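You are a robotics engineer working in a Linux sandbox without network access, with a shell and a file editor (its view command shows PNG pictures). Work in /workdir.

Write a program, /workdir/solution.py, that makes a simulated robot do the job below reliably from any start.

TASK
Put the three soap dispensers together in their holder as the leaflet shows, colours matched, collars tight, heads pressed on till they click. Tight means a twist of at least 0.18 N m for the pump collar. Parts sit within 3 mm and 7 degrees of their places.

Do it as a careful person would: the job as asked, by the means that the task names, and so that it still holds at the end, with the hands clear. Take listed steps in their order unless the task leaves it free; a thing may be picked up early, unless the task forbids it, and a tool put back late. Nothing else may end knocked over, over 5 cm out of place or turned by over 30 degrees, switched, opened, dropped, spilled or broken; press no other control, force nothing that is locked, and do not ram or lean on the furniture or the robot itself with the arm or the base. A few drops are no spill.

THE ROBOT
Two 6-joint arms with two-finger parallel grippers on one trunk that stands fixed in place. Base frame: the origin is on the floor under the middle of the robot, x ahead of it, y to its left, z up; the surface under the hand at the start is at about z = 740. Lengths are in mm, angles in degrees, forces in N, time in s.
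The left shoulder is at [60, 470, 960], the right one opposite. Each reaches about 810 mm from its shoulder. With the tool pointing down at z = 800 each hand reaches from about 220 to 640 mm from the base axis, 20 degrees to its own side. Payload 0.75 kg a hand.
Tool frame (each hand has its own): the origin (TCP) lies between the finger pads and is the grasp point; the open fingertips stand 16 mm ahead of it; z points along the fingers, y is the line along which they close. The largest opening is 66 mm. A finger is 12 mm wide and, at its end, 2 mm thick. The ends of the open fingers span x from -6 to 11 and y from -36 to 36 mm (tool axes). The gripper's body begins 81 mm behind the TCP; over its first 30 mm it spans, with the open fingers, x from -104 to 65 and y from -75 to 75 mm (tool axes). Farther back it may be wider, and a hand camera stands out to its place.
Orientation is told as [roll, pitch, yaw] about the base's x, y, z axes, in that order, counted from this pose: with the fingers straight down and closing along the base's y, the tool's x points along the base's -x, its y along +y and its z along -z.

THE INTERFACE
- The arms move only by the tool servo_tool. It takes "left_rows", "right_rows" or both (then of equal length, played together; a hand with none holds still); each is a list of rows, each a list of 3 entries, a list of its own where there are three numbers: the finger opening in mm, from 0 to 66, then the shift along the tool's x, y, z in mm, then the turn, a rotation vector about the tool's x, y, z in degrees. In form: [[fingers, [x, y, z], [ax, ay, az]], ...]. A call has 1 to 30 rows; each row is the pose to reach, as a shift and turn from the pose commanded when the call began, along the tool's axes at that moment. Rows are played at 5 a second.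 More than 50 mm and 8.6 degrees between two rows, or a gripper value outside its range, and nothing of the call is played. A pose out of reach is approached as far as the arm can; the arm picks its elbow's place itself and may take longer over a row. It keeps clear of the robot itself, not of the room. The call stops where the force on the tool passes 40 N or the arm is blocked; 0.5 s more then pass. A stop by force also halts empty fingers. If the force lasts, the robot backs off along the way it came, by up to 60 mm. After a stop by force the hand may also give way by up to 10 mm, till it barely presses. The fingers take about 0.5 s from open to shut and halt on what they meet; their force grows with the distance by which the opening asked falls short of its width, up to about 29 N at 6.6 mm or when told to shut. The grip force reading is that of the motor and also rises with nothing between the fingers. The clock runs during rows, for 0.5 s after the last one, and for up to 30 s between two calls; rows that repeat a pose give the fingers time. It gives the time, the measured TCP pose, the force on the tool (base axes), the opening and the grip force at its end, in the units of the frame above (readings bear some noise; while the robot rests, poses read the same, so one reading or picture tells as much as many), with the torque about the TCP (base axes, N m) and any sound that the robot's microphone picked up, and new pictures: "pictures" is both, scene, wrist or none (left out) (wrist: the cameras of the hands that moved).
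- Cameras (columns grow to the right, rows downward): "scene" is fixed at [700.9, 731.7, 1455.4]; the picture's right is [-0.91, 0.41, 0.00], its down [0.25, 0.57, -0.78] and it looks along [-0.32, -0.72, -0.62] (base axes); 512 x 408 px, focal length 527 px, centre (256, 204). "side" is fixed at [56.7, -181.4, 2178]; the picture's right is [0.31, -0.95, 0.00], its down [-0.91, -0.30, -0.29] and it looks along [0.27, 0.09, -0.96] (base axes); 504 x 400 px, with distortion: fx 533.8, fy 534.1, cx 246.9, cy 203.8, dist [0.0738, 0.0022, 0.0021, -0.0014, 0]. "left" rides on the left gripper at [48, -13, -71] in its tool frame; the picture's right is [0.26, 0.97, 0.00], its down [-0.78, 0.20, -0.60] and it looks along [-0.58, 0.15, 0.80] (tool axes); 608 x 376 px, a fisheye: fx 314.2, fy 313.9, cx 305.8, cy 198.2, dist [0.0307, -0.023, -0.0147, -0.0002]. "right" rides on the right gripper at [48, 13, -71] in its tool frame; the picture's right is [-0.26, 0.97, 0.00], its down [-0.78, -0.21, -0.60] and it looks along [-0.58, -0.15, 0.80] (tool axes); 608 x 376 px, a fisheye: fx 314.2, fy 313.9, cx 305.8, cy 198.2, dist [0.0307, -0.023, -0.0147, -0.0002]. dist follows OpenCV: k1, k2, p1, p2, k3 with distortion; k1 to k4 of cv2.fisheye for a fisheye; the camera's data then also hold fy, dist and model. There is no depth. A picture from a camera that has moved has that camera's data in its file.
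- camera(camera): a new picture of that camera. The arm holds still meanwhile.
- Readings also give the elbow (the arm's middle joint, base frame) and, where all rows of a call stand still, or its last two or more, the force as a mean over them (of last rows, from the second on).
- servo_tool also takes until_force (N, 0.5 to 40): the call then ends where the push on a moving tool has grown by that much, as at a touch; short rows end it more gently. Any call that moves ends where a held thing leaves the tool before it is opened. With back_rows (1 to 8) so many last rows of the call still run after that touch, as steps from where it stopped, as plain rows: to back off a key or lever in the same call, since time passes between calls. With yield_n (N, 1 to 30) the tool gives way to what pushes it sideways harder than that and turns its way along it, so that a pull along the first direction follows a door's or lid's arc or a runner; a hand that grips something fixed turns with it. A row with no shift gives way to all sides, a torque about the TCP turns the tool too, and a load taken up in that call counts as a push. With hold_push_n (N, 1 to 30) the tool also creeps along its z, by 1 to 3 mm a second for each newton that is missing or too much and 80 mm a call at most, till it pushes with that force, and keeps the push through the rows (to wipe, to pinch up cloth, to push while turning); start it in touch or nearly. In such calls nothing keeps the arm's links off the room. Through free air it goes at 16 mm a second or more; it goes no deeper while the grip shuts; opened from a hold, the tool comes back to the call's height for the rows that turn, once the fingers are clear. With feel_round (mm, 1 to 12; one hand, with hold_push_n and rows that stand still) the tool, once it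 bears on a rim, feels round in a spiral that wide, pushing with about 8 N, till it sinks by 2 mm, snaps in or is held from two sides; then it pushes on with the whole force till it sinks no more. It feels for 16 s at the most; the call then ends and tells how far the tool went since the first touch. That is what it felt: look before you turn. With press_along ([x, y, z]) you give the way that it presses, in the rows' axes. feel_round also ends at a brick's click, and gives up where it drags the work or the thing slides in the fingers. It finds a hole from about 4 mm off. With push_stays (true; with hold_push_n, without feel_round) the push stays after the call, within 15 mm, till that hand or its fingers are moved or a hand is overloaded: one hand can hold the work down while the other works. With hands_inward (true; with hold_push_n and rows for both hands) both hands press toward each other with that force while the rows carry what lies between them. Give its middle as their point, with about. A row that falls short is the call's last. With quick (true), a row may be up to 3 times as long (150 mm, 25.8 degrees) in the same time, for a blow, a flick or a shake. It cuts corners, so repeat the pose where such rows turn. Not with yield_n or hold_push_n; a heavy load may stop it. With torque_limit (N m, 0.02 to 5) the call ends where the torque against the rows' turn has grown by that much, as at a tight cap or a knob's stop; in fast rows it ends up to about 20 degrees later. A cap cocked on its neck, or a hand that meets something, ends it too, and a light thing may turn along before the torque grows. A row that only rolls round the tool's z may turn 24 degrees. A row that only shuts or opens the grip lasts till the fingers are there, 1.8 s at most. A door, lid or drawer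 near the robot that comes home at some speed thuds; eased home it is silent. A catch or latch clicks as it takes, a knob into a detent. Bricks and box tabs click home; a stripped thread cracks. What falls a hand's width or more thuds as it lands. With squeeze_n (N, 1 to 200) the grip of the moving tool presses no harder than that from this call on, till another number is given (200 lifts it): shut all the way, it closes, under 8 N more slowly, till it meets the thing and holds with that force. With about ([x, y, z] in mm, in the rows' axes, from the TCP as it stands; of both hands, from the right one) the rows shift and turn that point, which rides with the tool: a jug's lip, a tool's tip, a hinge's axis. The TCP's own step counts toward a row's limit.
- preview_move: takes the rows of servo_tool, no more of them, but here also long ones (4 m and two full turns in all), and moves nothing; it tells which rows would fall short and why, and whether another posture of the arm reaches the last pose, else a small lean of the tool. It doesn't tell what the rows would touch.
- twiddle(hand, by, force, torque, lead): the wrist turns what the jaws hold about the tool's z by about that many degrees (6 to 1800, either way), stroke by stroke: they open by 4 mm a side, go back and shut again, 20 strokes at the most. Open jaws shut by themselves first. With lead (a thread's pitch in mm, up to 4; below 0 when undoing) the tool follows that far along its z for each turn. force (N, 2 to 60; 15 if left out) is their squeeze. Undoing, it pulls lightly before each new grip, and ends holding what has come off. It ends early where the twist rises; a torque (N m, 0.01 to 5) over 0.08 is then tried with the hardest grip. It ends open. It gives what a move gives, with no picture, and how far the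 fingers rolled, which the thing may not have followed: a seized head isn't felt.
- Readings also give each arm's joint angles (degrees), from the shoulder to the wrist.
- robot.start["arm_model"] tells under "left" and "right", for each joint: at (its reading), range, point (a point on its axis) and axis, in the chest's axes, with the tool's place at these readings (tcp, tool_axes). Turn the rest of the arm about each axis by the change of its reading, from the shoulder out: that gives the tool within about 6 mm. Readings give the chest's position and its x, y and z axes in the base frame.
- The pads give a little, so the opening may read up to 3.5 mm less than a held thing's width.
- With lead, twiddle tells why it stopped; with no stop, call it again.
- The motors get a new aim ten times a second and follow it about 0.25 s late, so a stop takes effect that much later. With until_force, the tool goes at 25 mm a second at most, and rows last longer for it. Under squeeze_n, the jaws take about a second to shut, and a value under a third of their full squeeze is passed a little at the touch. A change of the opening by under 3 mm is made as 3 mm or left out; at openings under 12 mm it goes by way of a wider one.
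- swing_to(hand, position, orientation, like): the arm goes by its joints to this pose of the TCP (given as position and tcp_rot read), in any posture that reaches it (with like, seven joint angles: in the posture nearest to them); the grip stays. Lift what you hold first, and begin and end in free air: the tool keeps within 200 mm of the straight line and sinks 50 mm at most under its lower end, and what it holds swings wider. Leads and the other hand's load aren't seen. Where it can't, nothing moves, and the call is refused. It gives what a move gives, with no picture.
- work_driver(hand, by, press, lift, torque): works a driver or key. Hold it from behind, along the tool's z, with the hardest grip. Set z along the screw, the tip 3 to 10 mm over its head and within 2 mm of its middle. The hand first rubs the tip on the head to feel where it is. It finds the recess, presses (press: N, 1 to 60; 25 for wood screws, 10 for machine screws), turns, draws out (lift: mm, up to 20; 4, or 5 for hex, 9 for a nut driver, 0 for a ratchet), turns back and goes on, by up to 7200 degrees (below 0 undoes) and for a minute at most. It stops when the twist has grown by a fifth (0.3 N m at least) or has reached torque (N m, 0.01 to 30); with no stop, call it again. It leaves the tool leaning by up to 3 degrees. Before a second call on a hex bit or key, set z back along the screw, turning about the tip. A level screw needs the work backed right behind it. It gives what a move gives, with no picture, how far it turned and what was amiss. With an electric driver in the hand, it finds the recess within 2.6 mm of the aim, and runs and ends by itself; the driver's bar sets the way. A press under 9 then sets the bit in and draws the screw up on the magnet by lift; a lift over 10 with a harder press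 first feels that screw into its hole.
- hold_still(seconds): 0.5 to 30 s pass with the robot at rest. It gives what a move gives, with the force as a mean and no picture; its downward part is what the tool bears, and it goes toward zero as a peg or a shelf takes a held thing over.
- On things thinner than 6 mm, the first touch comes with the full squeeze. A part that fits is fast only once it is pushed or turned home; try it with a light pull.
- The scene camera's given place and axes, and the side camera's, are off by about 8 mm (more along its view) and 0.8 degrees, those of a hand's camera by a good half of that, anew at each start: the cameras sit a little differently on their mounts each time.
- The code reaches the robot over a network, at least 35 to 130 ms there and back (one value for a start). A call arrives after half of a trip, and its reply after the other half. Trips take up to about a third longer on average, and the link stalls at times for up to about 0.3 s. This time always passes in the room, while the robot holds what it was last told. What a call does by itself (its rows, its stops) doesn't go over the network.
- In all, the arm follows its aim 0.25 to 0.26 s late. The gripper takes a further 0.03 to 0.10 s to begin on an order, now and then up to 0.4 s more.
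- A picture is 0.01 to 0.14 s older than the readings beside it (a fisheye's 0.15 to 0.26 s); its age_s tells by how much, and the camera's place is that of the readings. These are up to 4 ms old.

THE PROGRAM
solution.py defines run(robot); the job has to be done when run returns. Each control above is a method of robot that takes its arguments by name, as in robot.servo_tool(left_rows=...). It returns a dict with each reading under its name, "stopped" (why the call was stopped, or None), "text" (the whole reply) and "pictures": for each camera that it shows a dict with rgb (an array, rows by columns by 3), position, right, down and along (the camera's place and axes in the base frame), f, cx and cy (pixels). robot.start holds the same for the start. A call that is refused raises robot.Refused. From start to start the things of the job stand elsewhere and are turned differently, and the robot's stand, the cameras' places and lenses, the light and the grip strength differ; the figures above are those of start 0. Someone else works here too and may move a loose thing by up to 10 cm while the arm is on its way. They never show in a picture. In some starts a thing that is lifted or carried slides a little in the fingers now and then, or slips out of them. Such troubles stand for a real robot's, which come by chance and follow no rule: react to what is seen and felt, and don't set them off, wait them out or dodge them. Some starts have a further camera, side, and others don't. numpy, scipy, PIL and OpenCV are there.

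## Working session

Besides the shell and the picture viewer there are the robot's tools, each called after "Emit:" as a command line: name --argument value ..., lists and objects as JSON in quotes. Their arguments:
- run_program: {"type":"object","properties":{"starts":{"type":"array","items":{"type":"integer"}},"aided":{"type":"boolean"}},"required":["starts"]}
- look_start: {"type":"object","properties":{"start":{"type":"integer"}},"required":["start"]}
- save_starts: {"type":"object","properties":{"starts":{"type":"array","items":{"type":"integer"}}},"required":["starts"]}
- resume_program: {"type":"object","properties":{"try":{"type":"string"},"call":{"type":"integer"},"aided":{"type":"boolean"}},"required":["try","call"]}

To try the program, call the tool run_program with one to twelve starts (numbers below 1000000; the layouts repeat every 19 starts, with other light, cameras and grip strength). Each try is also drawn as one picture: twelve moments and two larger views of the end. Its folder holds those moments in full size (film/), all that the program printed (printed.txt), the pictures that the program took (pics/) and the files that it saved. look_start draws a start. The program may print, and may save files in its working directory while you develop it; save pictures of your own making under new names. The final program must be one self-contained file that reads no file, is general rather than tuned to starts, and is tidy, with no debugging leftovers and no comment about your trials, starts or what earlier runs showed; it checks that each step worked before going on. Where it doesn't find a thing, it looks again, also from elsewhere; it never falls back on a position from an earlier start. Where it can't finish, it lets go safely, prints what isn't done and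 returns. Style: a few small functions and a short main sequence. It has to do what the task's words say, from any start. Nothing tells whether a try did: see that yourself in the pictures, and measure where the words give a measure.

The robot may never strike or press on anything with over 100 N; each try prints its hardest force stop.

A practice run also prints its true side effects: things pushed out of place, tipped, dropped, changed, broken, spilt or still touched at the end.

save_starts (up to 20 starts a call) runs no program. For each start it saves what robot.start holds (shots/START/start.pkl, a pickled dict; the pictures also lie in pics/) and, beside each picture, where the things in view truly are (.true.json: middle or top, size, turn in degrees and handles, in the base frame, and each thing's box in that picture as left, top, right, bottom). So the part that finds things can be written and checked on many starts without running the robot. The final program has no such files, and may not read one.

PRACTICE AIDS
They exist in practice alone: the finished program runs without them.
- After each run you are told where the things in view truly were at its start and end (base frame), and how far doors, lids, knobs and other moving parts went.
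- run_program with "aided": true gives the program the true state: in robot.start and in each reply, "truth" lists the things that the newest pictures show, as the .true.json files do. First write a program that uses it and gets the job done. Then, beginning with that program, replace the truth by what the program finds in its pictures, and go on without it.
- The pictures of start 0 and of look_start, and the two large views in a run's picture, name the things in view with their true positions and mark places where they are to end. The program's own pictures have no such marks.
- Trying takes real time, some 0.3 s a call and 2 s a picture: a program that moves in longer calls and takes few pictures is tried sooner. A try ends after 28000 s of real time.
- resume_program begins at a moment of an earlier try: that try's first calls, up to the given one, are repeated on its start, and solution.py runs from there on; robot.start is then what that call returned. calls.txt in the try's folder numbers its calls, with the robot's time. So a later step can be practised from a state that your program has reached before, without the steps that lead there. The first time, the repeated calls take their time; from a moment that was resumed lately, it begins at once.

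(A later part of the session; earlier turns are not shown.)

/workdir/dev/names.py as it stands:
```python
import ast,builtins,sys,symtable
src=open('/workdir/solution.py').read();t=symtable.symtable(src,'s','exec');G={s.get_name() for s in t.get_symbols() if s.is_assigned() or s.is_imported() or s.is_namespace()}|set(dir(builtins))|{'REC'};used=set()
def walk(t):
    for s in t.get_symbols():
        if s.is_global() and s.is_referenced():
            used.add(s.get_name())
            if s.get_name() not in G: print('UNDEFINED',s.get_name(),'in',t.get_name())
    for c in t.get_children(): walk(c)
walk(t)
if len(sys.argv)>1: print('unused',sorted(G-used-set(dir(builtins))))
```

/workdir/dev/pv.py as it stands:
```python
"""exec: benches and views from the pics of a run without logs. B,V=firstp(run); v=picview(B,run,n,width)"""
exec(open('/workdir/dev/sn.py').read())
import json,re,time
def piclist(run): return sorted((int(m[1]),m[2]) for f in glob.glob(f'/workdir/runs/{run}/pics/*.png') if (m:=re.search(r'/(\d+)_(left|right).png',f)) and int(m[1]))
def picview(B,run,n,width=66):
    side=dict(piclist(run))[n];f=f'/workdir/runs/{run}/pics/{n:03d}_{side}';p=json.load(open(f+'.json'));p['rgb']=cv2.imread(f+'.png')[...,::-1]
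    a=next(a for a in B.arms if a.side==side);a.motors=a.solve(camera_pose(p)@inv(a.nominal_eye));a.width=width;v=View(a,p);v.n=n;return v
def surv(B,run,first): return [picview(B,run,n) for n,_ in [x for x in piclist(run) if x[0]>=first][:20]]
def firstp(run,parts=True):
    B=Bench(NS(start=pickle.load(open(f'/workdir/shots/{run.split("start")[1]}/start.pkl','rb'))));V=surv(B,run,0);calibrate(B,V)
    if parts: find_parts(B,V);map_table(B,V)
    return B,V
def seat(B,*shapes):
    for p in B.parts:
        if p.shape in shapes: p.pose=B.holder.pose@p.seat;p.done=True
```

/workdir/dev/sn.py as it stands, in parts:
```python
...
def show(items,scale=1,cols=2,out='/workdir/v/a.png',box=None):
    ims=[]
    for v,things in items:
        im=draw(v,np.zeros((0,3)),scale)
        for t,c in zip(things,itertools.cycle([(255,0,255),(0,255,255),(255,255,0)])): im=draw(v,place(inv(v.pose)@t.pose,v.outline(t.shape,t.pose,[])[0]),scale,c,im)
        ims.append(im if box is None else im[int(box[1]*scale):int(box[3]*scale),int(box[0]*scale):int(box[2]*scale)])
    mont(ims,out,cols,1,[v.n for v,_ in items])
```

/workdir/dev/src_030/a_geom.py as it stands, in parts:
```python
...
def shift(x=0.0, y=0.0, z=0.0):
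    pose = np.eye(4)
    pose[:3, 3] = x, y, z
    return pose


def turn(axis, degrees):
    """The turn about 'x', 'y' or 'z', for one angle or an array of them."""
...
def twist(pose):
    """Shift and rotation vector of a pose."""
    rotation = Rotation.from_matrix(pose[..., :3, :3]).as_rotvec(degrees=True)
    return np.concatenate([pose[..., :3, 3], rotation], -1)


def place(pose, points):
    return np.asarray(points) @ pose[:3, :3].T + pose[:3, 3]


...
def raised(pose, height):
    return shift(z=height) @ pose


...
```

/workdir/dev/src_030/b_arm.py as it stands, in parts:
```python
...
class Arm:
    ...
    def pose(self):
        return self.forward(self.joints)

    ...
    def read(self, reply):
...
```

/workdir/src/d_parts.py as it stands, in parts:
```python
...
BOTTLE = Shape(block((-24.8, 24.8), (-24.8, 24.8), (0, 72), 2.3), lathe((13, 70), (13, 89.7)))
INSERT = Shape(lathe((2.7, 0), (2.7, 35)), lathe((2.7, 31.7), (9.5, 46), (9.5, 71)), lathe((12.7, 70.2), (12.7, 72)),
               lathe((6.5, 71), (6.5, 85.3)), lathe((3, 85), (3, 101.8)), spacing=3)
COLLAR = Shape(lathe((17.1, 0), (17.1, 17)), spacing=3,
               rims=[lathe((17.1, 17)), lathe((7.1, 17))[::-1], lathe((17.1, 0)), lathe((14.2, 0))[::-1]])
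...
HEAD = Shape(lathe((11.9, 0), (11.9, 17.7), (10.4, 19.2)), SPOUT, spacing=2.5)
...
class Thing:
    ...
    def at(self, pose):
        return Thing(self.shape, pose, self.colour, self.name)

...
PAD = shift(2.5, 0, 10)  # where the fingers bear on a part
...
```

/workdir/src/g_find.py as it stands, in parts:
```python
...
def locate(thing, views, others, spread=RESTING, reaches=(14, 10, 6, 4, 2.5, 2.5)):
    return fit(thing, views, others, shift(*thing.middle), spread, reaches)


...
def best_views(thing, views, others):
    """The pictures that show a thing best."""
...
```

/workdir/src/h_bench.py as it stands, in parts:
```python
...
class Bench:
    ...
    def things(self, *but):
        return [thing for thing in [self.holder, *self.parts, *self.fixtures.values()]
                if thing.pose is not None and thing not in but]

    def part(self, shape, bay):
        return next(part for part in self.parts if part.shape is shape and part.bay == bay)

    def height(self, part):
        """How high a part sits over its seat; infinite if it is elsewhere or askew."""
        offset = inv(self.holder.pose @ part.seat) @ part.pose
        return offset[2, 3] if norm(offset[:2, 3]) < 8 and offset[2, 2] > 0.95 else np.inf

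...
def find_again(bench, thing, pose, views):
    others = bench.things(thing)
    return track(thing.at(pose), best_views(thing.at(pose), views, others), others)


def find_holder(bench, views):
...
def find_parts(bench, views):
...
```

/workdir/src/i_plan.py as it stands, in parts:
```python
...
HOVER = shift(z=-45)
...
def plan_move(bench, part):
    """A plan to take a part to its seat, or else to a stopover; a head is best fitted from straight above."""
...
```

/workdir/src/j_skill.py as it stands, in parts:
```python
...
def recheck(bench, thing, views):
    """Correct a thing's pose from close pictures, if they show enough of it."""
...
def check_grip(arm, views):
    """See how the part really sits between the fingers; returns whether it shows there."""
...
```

View /workdir/v/b.png

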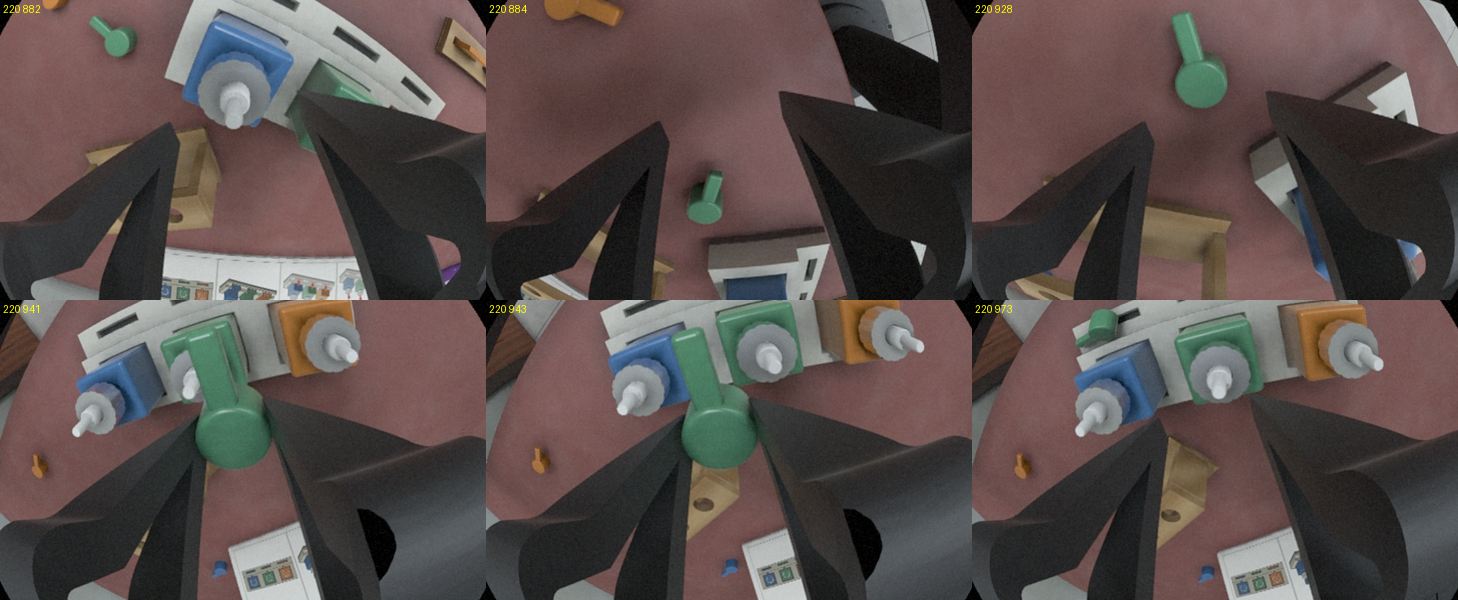

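View /workdir/v/a.png

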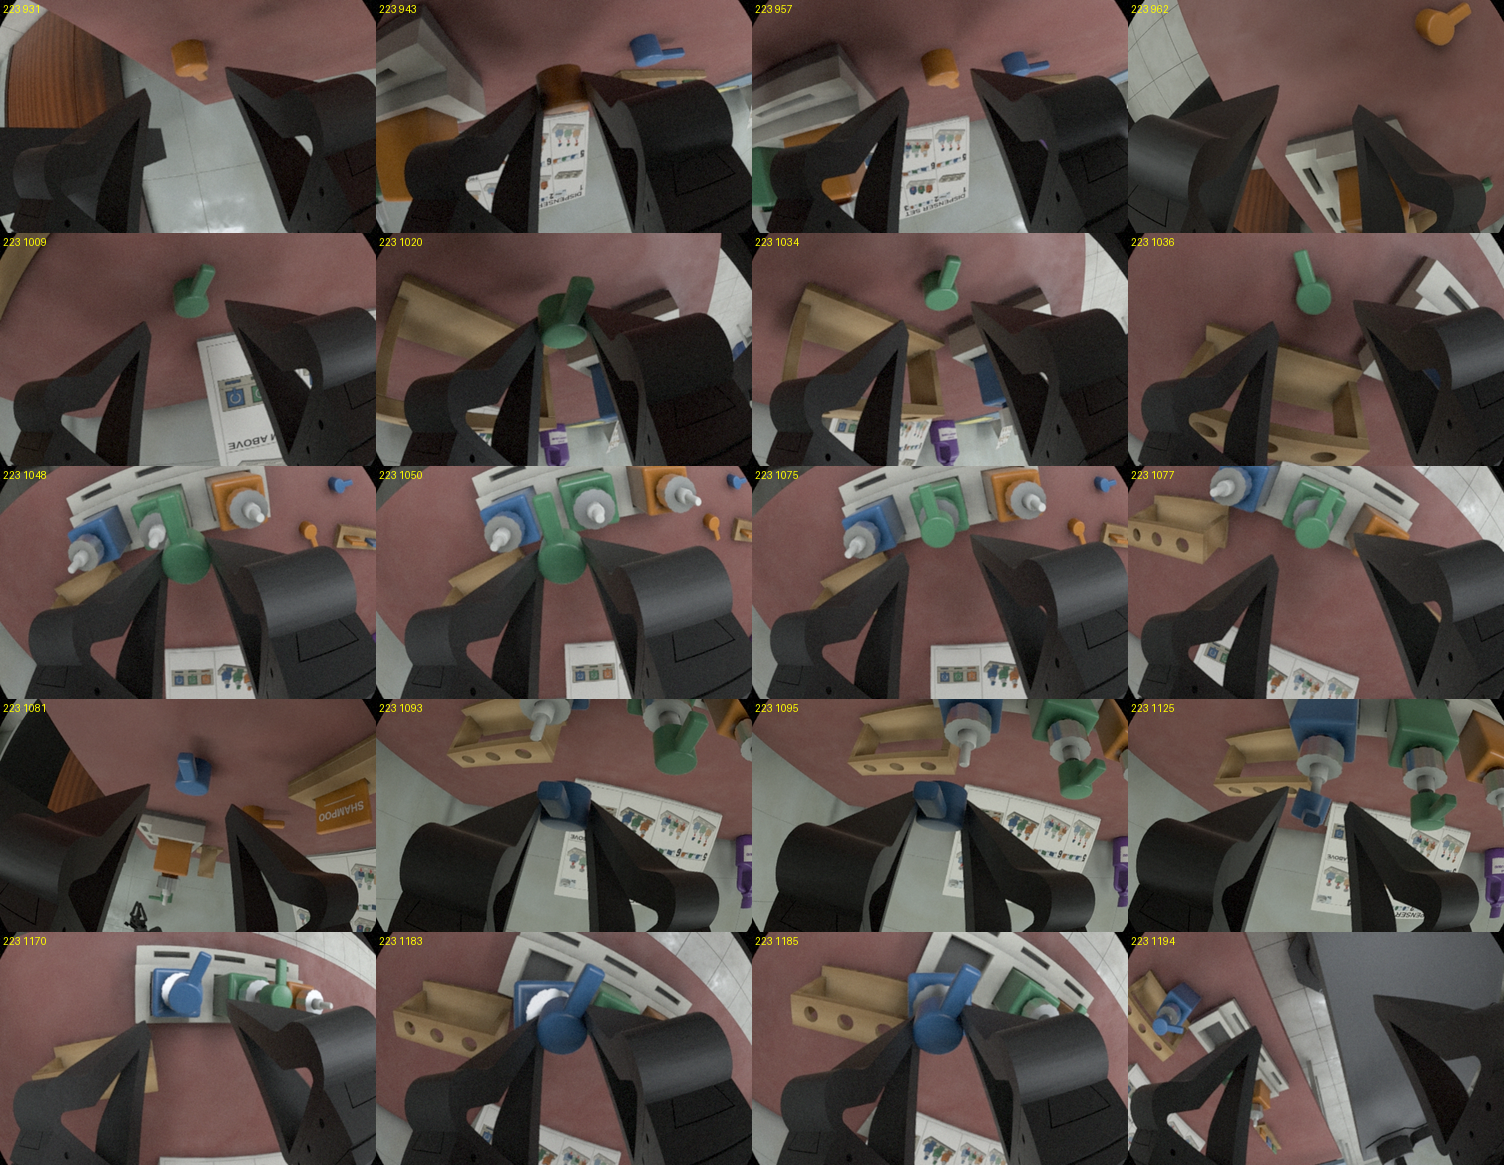

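```bash
cd /workdir && cat runs/035_start220/pics/973_right.json; echo; awk '{print $4}' runs/035_start220/calls.txt | sort | uniq -c; cat runs/035_start220/pics/943_right.json; echo; sed -n 895,945p runs/035_start220/calls.txt | tr '\n' ';'; ls runs/035_start220/film; cat dev/rec.py; cat dev/mk.sh
```

```text
{"position": [338.4, 2.2, 987.6], "right": [0.5728, 0.8185, -0.0447], "down": [0.6721, -0.4377, 0.5972], "along": [0.4692, -0.3721, -0.8008], "f": 314.2, "cx": 305.8, "cy": 198.2, "fy": 313.9, "dist": [0.0307, -0.023, -0.0147, -0.0002], "model": "fisheye", "age_s": 0.192}
   2385 servo_tool
{"position": [333.2, -22.8, 990.1], "right": [0.5744, 0.8182, -0.021], "down": [0.6569, -0.4455, 0.6083], "along": [0.4883, -0.3632, -0.7935], "f": 314.2, "cx": 305.8, "cy": 198.2, "fy": 313.9, "dist": [0.0307, -0.023, -0.0147, -0.0002], "model": "fisheye", "age_s": 0.2}
895 1466.5 s servo_tool;896 1467.5 s servo_tool;897 1468.5 s servo_tool;898 1469.5 s servo_tool;899 1471.0 s servo_tool;900 1472.4 s servo_tool;901 1473.8 s servo_tool;902 1475.2 s servo_tool;903 1476.6 s servo_tool;904 1478.0 s servo_tool;905 1479.5 s servo_tool;906 1480.9 s servo_tool;907 1482.3 s servo_tool;908 1483.7 s servo_tool;909 1485.3 s servo_tool;910 1487.2 s servo_tool;911 1489.2 s servo_tool;912 1490.0 s servo_tool;913 1501.6 s servo_tool;914 1502.4 s servo_tool;915 1506.2 s servo_tool;916 1507.0 s servo_tool;917 1511.7 s servo_tool;918 1512.5 s servo_tool;919 1516.9 s servo_tool;920 1517.8 s servo_tool;921 1521.6 s servo_tool;922 1522.4 s servo_tool;923 1526.3 s servo_tool;924 1527.2 s servo_tool;925 1531.4 s servo_tool;926 1532.2 s servo_tool;927 1536.1 s servo_tool;928 1536.9 s servo_tool;929 1540.8 s servo_tool;930 1541.6 s servo_tool;931 1545.0 s servo_tool;932 1545.8 s servo_tool;933 1551.3 s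 servo_tool;934 1552.2 s servo_tool;935 1556.1 s servo_tool;936 1556.9 s servo_tool;937 1561.5 s servo_tool;938 1562.3 s servo_tool;939 1566.8 s servo_tool;940 1567.6 s servo_tool;941 1571.5 s servo_tool;942 1572.3 s servo_tool;943 1576.1 s servo_tool;944 1576.9 s servo_tool;945 1581.2 s servo_tool;00_0s.png
01_80s.png
02_198s.png
03_383s.png
04_735s.png
05_1004s.png
06_1526s.png
07_2129s.png
08_2760s.png
09_3220s.png
10_3763s.png
11_4186s.png
import pickle as _pickle
class Recorder:
    def __init__(s,robot):
        s._r=robot; s.start=robot.start; s.Refused=robot.Refused; s._f=open('log.pkl','wb'); s.n=0; s.truth=[]; s._dump('start',{},robot.start); global REC; REC=s
    def _dump(s,name,kw,r):
        if s._f.tell()>30e6: s._f=open(f'log{s.n:05d}.pkl','wb')
        _pickle.dump(dict(n=s.n,name=name,kw=kw,r={k:(v if k!='pictures' else {c:{a:(b if a!='rgb' else cv2.imencode('.png',b)[1]) for a,b in p.items()} for c,p in v.items()}) for k,v in r.items()}),s._f); s._f.flush()
        s.truth=r.get('truth') or s.truth
        s.clock=r.get('clock',getattr(s,'__dict__').get('clock',0))
    def note(s,**kw): _pickle.dump(dict(n=s.n,name='note',**kw),s._f); s._f.flush()
    def __getattr__(s,name):
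        def call(**kw):
            s.n+=1; r=getattr(s._r,name)(**kw); s._dump(name,kw,r); s.last=r; return r
        return call
def say(*a):
    with open('out.txt','a') as f, np.printoptions(precision=1,suppress=True,linewidth=200): print(f'[{REC.n} {REC.clock:.0f}]',*[round(x,2) if isinstance(x,float) else x for x in a],file=f)
def snap(b):
    S=dict(arms=[{k:v for k,v in a.__dict__.items() if k not in('robot','load')} for a in b.arms],loads=[b.parts.index(a.load) if a.load else None for a in b.arms],holder=b.holder.pose,parts=[{k:v for k,v in p.__dict__.items() if k!='shape'} for p in b.parts],
        fix=[(f.pose,'RACK' if f.shape is RACK else 'STAND' if f.shape is STAND else f.shape.points) for f in b.fixtures.values()],
        rest={k:v for k,v in b.__dict__.items() if k not in('arms','holder','parts','fixtures','sightings',"given_up","in_work")})
    _pickle.dump(S,open(f'snap{REC.n}.pkl','wb'))
def restore(robot,run,n):
    S=_pickle.load(open(f'/workdir/runs/{run}/snap{n}.pkl','rb'));b=Bench.__new__(Bench);b.given_up=[];b.in_work=None;b.__dict__.update(S['rest']);b.arms=[]
    b.holder=Thing(HOLDER,S['holder'],'white','holder');b.parts=[Part(s,y) for s in SEATS for y in POCKETS]
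    for d,l in zip(S['arms'],S['loads']):
        a=Arm.__new__(Arm);a.__dict__.update(d);a.robot,a.load=robot,None if l is None else b.parts[l];b.arms.append(a)
    for p,d in zip(b.parts,S["parts"]): p.__dict__.update(d)
    b.fixtures=[Thing(globals()[x] if isinstance(x,str) else Shape(x,spacing=25),pose) for pose,x in S['fix']];b.fixtures={f.shape:f for f in b.fixtures}
    REC.n=n
    return b
def tell(bench,part):
    T=[t for t in REC.truth if part.name.split(' (')[0] in t['name']];H=[t for t in REC.truth if 'holder' in t['name']]
    if T and H:
        t=min(T,key=lambda t:norm(t['centre']-part.middle));h=shift(*H[0]['centre'][:2],740)@turn('z',H[0]['yaw'])
        say('TRUE',t['name'],place(inv(h),t['centre']),t['foot_top_z'],wrap(t['yaw']-H[0]['yaw']),t['tilt'])

def _safe(f):
    def g(*a):
        try: f(*a)
        except Exception as e: say('HOOK',repr(e))
    return g
snap,tell=_safe(snap),_safe(tell)
#!/bin/bash
cd /workdir; cat src/*.py > solution.py; [ -n "$1" ] && cat dev/rec.py "$@" >> solution.py; python -m py_compile solution.py
python dev/names.py
```

```bash
cd /workdir && cat > /tmp/a.py <<'E'
exec(open('/workdir/dev/pv.py').read())
run='035_start220'
B,V=firstp(run)
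V2=surv(B,run,887)
B.holder.pose=shift(363,-19,740)@turn('z',-111.5)
seat(B,BOTTLE,INSERT,COLLAR)
find_holder(B,V2);find_parts(B,V2)
print(twist(B.holder.pose),[a.offsets for a in B.arms])
h=B.part(HEAD,'green');print(twist(h.pose))
arm,grip,width,goal=plan_move(B,h);print(arm.side,twist(grip),twist(goal))
v=picview(B,run,928,44);recheck(B,h,[v]);print(twist(h.pose))
arm.grip=grip;arm.load=h
vs=[picview(B,run,n,23) for n in (941,943)]
print(check_grip(arm,vs),twist(inv(grip)@arm.grip))
c=B.part(COLLAR,'green');recheck(B,c,vs);print('collar',twist(c.pose))
goal=B.holder.pose@h.seat;goal[:2,3]=place(c.pose,2*c.shape.middle)[:2]
tool=goal@arm.grip;print('tool',twist(tool))
g=arm.grip;arm.load=None
v=picview(B,run,973,37);print('release tool',twist(v.tool@inv(HOVER)),'head at',twist(v.tool@inv(HOVER)@inv(g)),arm.joints)
print(twist(locate(c,[v],B.things(c))[0]))
pickle.dump(0,open('/tmp/x','wb'))
show([(vs[0],[h.at(vs[0].tool@inv(g)),c]),(vs[1],[h.at(vs[1].tool@inv(g)),c]),(v,[c])],1.2,2)
E
python /tmp/a.py
```

```text
[ 365.39  -19.41  740.     -0.     -0.   -111.11] [array([-0.01, -0.02,  0.04,  0.93, -1.19,  0.69]), array([ 1.67,  0.21, -0.1 , -3.4 ,  0.62,  0.7 ])]
[ 341.83 -197.93  739.74    0.04   -0.03  -12.81]
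right [  -1.61    1.92   20.5  -163.14   76.07    0.  ] [ 378.21  -24.36  862.     -0.     -0.   -111.11]
[ 341.41 -199.19  739.86    0.05   -0.07  -44.79]
False [ 0. -0.  0. -0.  0. -0.]
collar [ 377.18  -23.7   827.61   -0.01    0.   -109.4 ]
tool [379.55 -22.89 882.5  -29.54 177.56   0.  ]
release tool [ 376.26  -25.49  871.47  -32.45 -175.71    1.55] head at [ 373.4   -24.86  851.02   -2.19   -0.47 -150.91] [54.22 44.3  48.9   0.76 88.26 75.12]
[ 377.62  -22.35  827.53   -0.01    0.01 -107.89]
```

```bash
cd /workdir && python - <<'E'
s=open('/tmp/a.py').read()
s=s.replace("arm.grip=grip;","arm,grip,width,goal=plan_move(B,h);arm.grip=grip;")
open('/tmp/a.py','w').write(s)
E
python /tmp/a.py; sed -n 865,913p runs/035_start220/calls.txt | awk '{printf "%s:%.1f ", $1, $2-p; p=$2}'
```

```text
[ 365.39  -19.41  740.     -0.     -0.   -111.11] [array([-0.01, -0.02,  0.04,  0.93, -1.19,  0.69]), array([ 1.67,  0.21, -0.1 , -3.4 ,  0.62,  0.7 ])]
[ 341.83 -197.93  739.74    0.04   -0.03  -12.81]
right [  -1.61    1.92   20.5  -163.14   76.07    0.  ] [ 378.21  -24.36  862.     -0.     -0.   -111.11]
[ 341.41 -199.19  739.86    0.05   -0.07  -44.79]
True [-0.67  0.75  0.64  0.04  0.22 -0.35]
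collar [ 377.2   -23.71  827.53   -0.01    0.01 -110.58]
tool [ 380.43  -24.15  881.86  -32.39 -176.84   -0.01]
release tool [ 376.26  -25.49  871.47  -32.45 -175.71    1.55] head at [ 372.6   -25.31  851.67   -1.74    0.07 -111.27] [54.22 44.3  48.9   0.76 88.26 75.12]
[ 377.57  -22.36  827.47   -0.01    0.02 -110.76]
865:1402.9 866:0.8 867:25.1 868:0.8 869:2.5 870:1.1 871:1.0 872:1.0 873:1.0 874:1.0 875:1.1 876:1.0 877:1.4 878:1.8 879:5.3 880:0.8 881:1.8 882:0.8 883:3.1 884:1.0 885:1.0 886:1.0 887:1.0 888:1.1 889:1.0 890:1.0 891:1.0 892:1.0 893:1.1 894:1.0 895:1.0 896:1.0 897:1.0 898:1.0 899:1.5 900:1.4 901:1.4 902:1.4 903:1.4 904:1.4 905:1.5 906:1.4 907:1.4 908:1.4 909:1.6 910:1.9 911:2.0 912:0.8 913:11.6 
```

View /workdir/v/a.png

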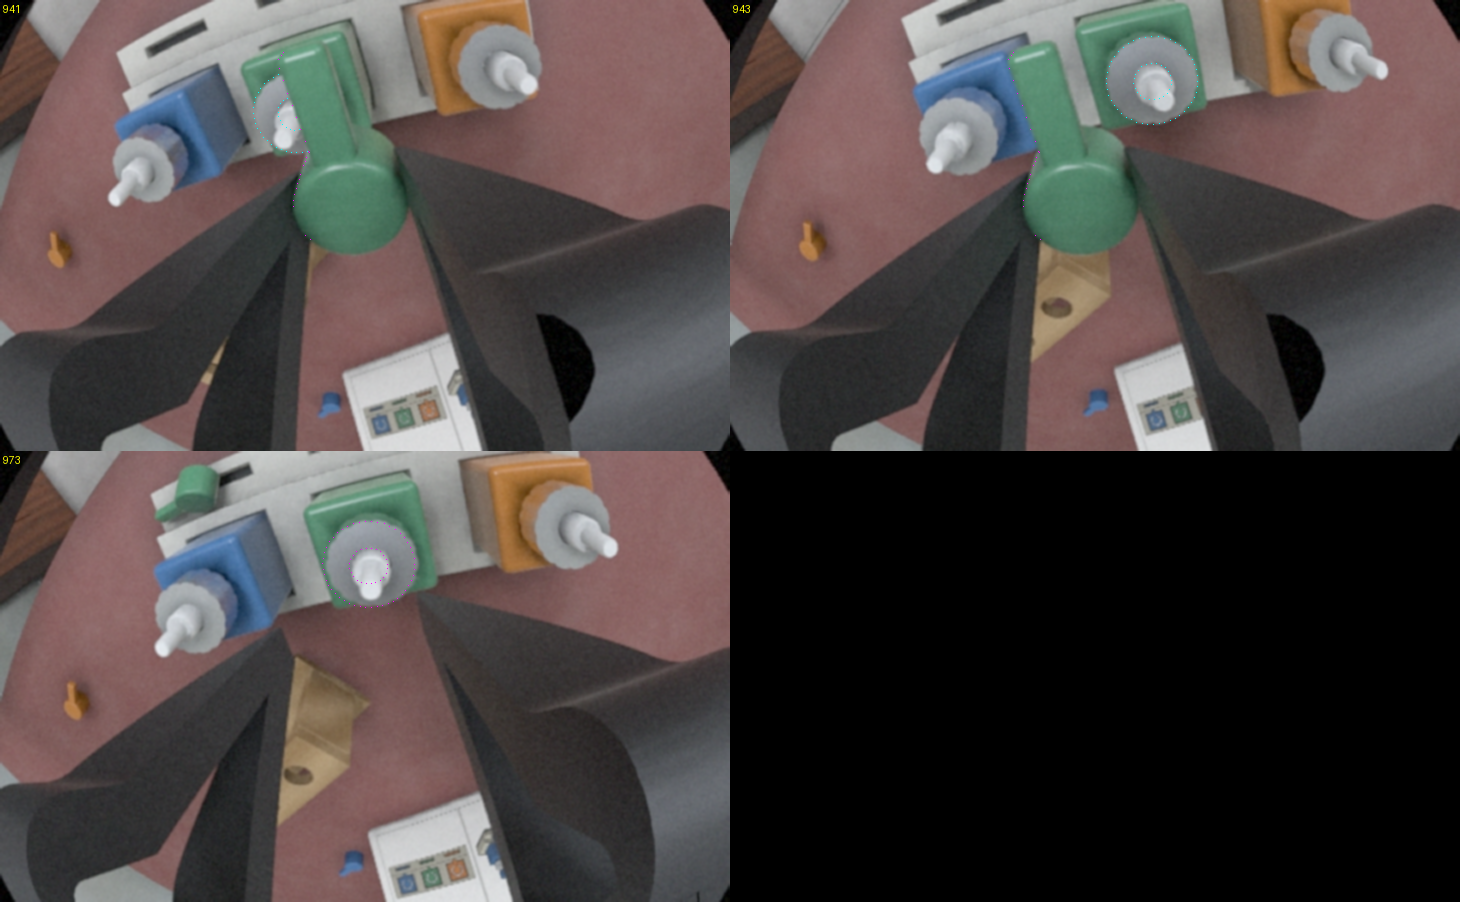

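```bash
cd /workdir && cat dev/hd.py; cat > /tmp/a.py <<'E'
exec(open('/workdir/dev/pv.py').read())
run='035_start223'
B,V=firstp(run)
V2=surv(B,run,1129)
B.holder.pose=shift(370,-35,740)@turn('z',-86)
seat(B,BOTTLE,INSERT,COLLAR)
g=B.part(HEAD,'green');g.pose=B.holder.pose@g.seat;g.done=True
find_holder(B,V2)
print(twist(B.holder.pose),[a.offsets for a in B.arms])
h=B.part(HEAD,'blue');h.pose=raised(B.holder.pose@h.seat,8);S=B.holder.pose@h.seat
p=find_again(B,h,h.pose,V2);print('survey',twist(inv(S)@p));h.pose=p;print(B.height(h))
v=picview(B,run,1170,44);recheck(B,h,[v]);print('close',twist(inv(S)@h.pose))
w=picview(B,run,1125,37);print(twist(inv(S)@w.tool@inv(HOVER)@PAD))
bv=best_views(h,V2,B.things(h))
show([(w,[]),(v,[h])]+[(x,[h.at(p)]) for x in bv[:2]],1.25,2)
E
python /tmp/a.py; sed -n 1015,1065p runs/035_start223/calls.txt | awk '{printf "%s:%.1f ", $1, $2-p; p=$2}'
```

```text
import glob,re,sys,numpy as np
num=lambda s:[float(x) for x in re.findall(r'-?\d+\.?\d*(?:e-?\d+)?',s)]
for f in sorted(glob.glob(f'/workdir/runs/{sys.argv[1]}_*/out.txt')):
    cur='';out=[]
    for l in open(f):
        m=re.match(r'\[(\d+) \d+\] +(\w+) ?(.*)',l)
        if not m: continue
        n,k,r=m.groups()
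        if k=='INSTALL': cur=r
        if 'head' not in cur: continue
        if k=='grasp': lean=num(r)[0]
        if k=='down': out.append(f'| {cur[11]} L{lean:.0f} d{num(r)[2]:.0f}')
        if k=='press' and ('True' in r or r.startswith('48')): out.append(f'p{r[:2]}'+'!'*('True' not in r))
        if k=='TROUBLE': out.append('TR')
    print(f.split('/')[3][4:],*out)
[372.13 -38.35 740.     0.     0.   -87.62] [array([-0.33,  0.04,  0.  ,  1.33, -1.53, -1.24]), array([ 0.7 , -0.25,  0.41, -1.55, -1.25, -0.88])]
survey [ -1.65   0.3    4.94 -22.29   6.6  -20.74]
inf
close [ -2.57   0.45   2.63 -22.13  10.61 -20.87]
[ -0.25  -1.72  -7.77 -84.62 120.52  27.  ]
1015:1685.4 1016:0.8 1017:2.5 1018:1.0 1019:1.0 1020:1.0 1021:1.1 1022:1.0 1023:1.0 1024:1.4 1025:1.8 1026:6.7 1027:0.8 1028:0.8 1029:1.9 1030:0.8 1031:3.0 1032:1.0 1033:1.0 1034:1.0 1035:1.0 1036:1.1 1037:1.0 1038:1.0 1039:1.0 1040:1.0 1041:1.1 1042:1.0 1043:1.1 1044:1.0 1045:1.0 1046:1.4 1047:1.4 1048:1.4 1049:1.5 1050:1.4 1051:1.8 1052:1.4 1053:1.9 1054:1.5 1055:1.4 1056:1.6 1057:1.8 1058:2.1 1059:0.8 1060:12.0 1061:0.9 1062:5.2 1063:0.8 1064:3.9 1065:0.8 
```

View /workdir/v/a.png

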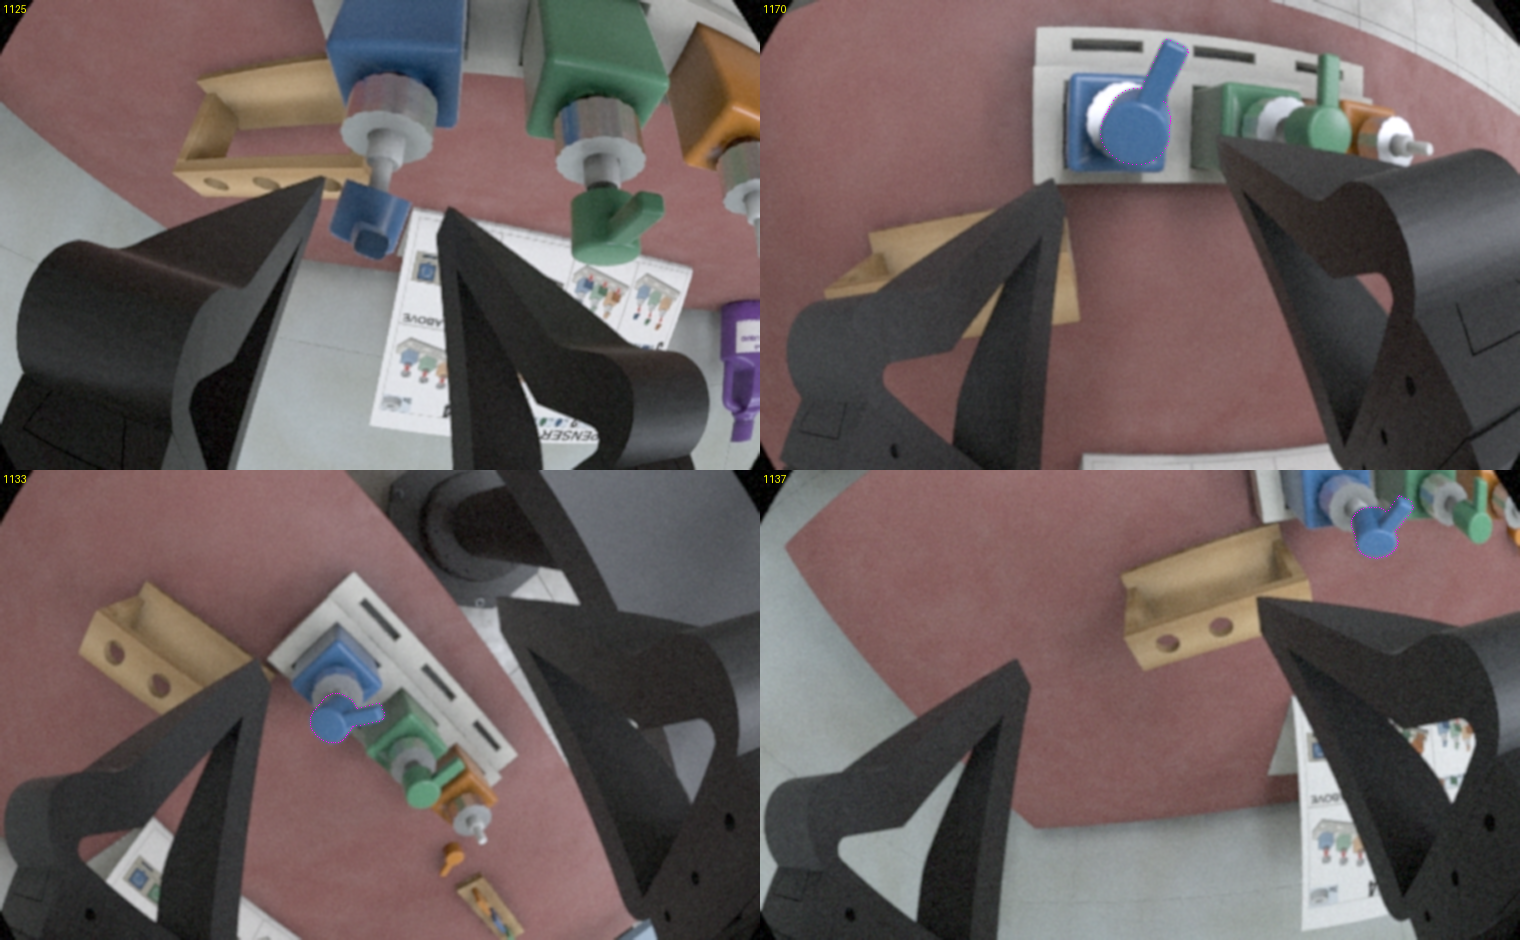

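```bash
cd /workdir && ls runs | cut -c1-3 | uniq -c | tr '\n' ' '; for r in 026 027 028 029 030 032 033 034; do echo == $r; python dev/hd.py $r; done; sed -n '/^def sight_seat/,/^def tighten/p' src/j_skill.py
```

```text
      1 002       3 003       1 004       1 005       1 006       4 007       1 008       1 009       1 010       1 011       1 012       1 013       1 014       1 015       1 016       4 017       4 018       2 019       8 020       8 021       1 022      12 023      10 024      12 025      12 026      12 027       4 029       6 030      12 031       6 033       8 034      12 035 == 026
start26 | o L0 d5 p32 | g L0 d6 p28 | b L0 d6 p36
start27 | o L0 d5 p28 | g L0 d6 p24 TR | b L0 d7 p32
start28 | o L0 d8 p32 | g L0 d8 p28 | b L0 d8 p32
start29 | o L0 d6 p28 | g L0 d4 p24 | b L0 d6 p32
start36 | o L0 d6 p28 | g L0 d6 p28 | b L0 d6 p28
start39 | o L0 d6 p28 | g L0 d9 p32 | b L0 d10 p32
start40 | o L0 d7 p32 | g L0 d6 p24 | b L0 d6 p28
start44 | o L0 d7 p28 | g L0 d5 p24 | b L0 d6 p32
start56 | o L0 d6 p28 | g L0 d6 p28 | b L0 d9 p40
start61 | o L20 d6 p32 | g L0 d6 p28 | b L0 d5 p24
start70 | o L0 d9 p28 | g L0 d6 p32 | b L0 d6 p28
start71 | o L1 d6 p28 | g L0 d5 p28 | b L40 d9 p32
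== 027
== 028
== 029
start1
start13
start2
start4
== 030
start103 | o L0 d6 p32 TR TR | b L0 d7 p28 | g L0 d6 p32
start106 | o L0 d6 p28 TR TR | b L0 d8 p28 | g L0 d8 p28
start110 | o L10 d8 p28 TR TR | g L10 d9 p32
start114 | o L0 d6 p24 TR TR | b L0 d5 p28 | g L0 d6 p28
start120 | o L0 d5 p28 TR | b L0 d5 p32
start121 | o L0 d5 p24 TR TR | b L0 d5 p24 | g L0 d6 p32
== 032
== 033
start103 | o L0 d6 p36 | g L0 d6 p36 | b L0 d6 p28
start110 | o L10 d11 TR | b L0 d8 p32
start114 | o L10 d6 p24 TR | b L0 d5 p28 | g L0 d5 p28
start16 | o L0 d6 p32 | g L0 d8 p28 | b L0 d8 p32
start30 | o L0 d6 p24 | g L0 d6 p32 | b L0 d6 p32
start35 | o L0 d6 p24 | g L0 d6 p24 | b L0 d7 p32
== 034
start103 | o L30 d10 p28 | g L20 d8 p32 | b L30 d6 p28 TR TR
start110 | o L10 d10 p28 | g L20 d9 p28 | b L30 d8 p32
start19 | o L10 d7 p32 | g L20 d7 p24 | b L30 d7 p28
start23 TR | g L20 d7 p32 | b L30 d7 p32 | o L0 d5 p28
start31 | o L10 d6 p24 | g L30 d6 p32 | b L30 d6 p28
start33 | o L10 d8 p24 | g L30 d7 p32 | b L40 d9 p28
start52 | o L20 d6 p32 | g L30 d7 p32 | b L40 d8 p28
start71 | o L20 d7 p28 | g L30 d6 p32 | b L40 d8 p28
def sight_seat(bench, arm, seat):
    """Look at the held part and at its seat from two sides; returns the pose that the part must take."""
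    part, views = arm.load, []
    over = raised(bench.holder.pose @ seat @ arm.grip, DEPTHS[part.shape] + 28)
    travel(bench, arm, aloft(arm, over @ shift(y=25), over[2, 3]))
    views.append(arm.look())
    arm.move(aloft(arm, over @ shift(y=-25), over[2, 3]))
    views.append(arm.look())
    if not check_grip(arm, views):
        raise Trouble(f"the {part.name} is not seen in the fingers")
    bearer = bench.part(BEARERS[part.shape], part.bay) if part.shape in BEARERS else bench.holder
    bearer.pose = erect(bearer.pose)
    recheck(bench, bearer, views)
    goal = bench.holder.pose @ seat
    if bearer is not bench.holder:
        goal[:2, 3] = place(bearer.pose, 2 * bearer.shape.middle)[:2]
    return goal


def put_in(bench, arm, seat):
    """Ease the held part into its seat; where it lands on the rim, look and try again."""
    part = arm.load
    rim, caught, rest = ENTRIES[part.shape]
    for miss in (0, 1.2, -1.2, 0.4, 2.4, -2.4, 1.6, -0.6, 3.4):
        goal = sight_seat(bench, arm, seat)
        tool = shift(*miss * bench.holder.pose[:3, 1]) @ goal @ arm.grip
        arm.move(raised(tool, DEPTHS[part.shape] + 28), raised(tool, rim + 16), speed=80)
        arm.glide(raised(tool, rim + 1.5), patience=4)
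        say("rim", (arm.pose - tool)[:3, 3])
        arm.glide(raised(tool, rest - 3), steer=0.2)
        say("down", (arm.pose - tool)[:3, 3], arm.force)
        if part.shape is HEAD:
            caught = np.inf if press(arm) else 2
        if (arm.pose - tool)[2, 3] < caught:
            break
    else:
        raise Trouble(f"the {part.name} does not go in")
    part.attached = part.shape is HEAD and arm.clicked
    part.pose = goal if part.attached else raised(goal, rest)
    release(arm)
    view = arm.look()
    tell(bench, part)
    recheck(bench, part, [view])


def press(arm):
    """Push straight down, harder and harder; returns whether it has clicked."""
    joints = arm.joints
    for force in range(12, 50, 4):
        if not arm.clicked:
            arm.play(np.linspace(arm.aim, joints + arm.give(joints, -force * UP), 4))
            say("press", force, (arm.pose - arm.forward(joints))[:3, 3], arm.force, arm.clicked, arm.width)
    return arm.clicked


def press_on(bench, head):
    """Turn a head's spout to the front and press the head down till it clicks, as far as either is needed."""
    def skew():
        return wrap(heading(head.pose[:3, 0]) - heading(bench.holder.pose[:3, 0]))

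    plan = planner(bench, head, bench.things(head), STRAIGHT)(head.pose, [head.pose @ turn("z", -skew())])
    if not plan:
        raise Trouble(f"the {head.name} cannot be taken from above")
    arm, grip, width, _ = plan
    approach(bench, head, arm, grip, width)
    for _ in range(4):
        say("skew", skew(), bench.height(head))
        if head.attached and abs(skew()) < 3.5:
            return
        head.pose = erect(head.pose)
        close_on(arm, head.pose @ grip, width)
        arm.play(np.linspace(arm.aim, arm.aim + skew() * ROLL, 3 + int(abs(skew()) / 7)))
        head.attached = head.attached or press(arm) or bench.height(head) < 2.5
        head.pose = raised(head.pose @ turn("z", -skew()), -min(bench.height(head), 13) * head.attached)
        release(arm)
        view = arm.look()
        tell(bench, head)
        recheck(bench, head, [view])
    raise Trouble(f"the {head.name} does not click on straight")


def tighten(bench, collar):
```

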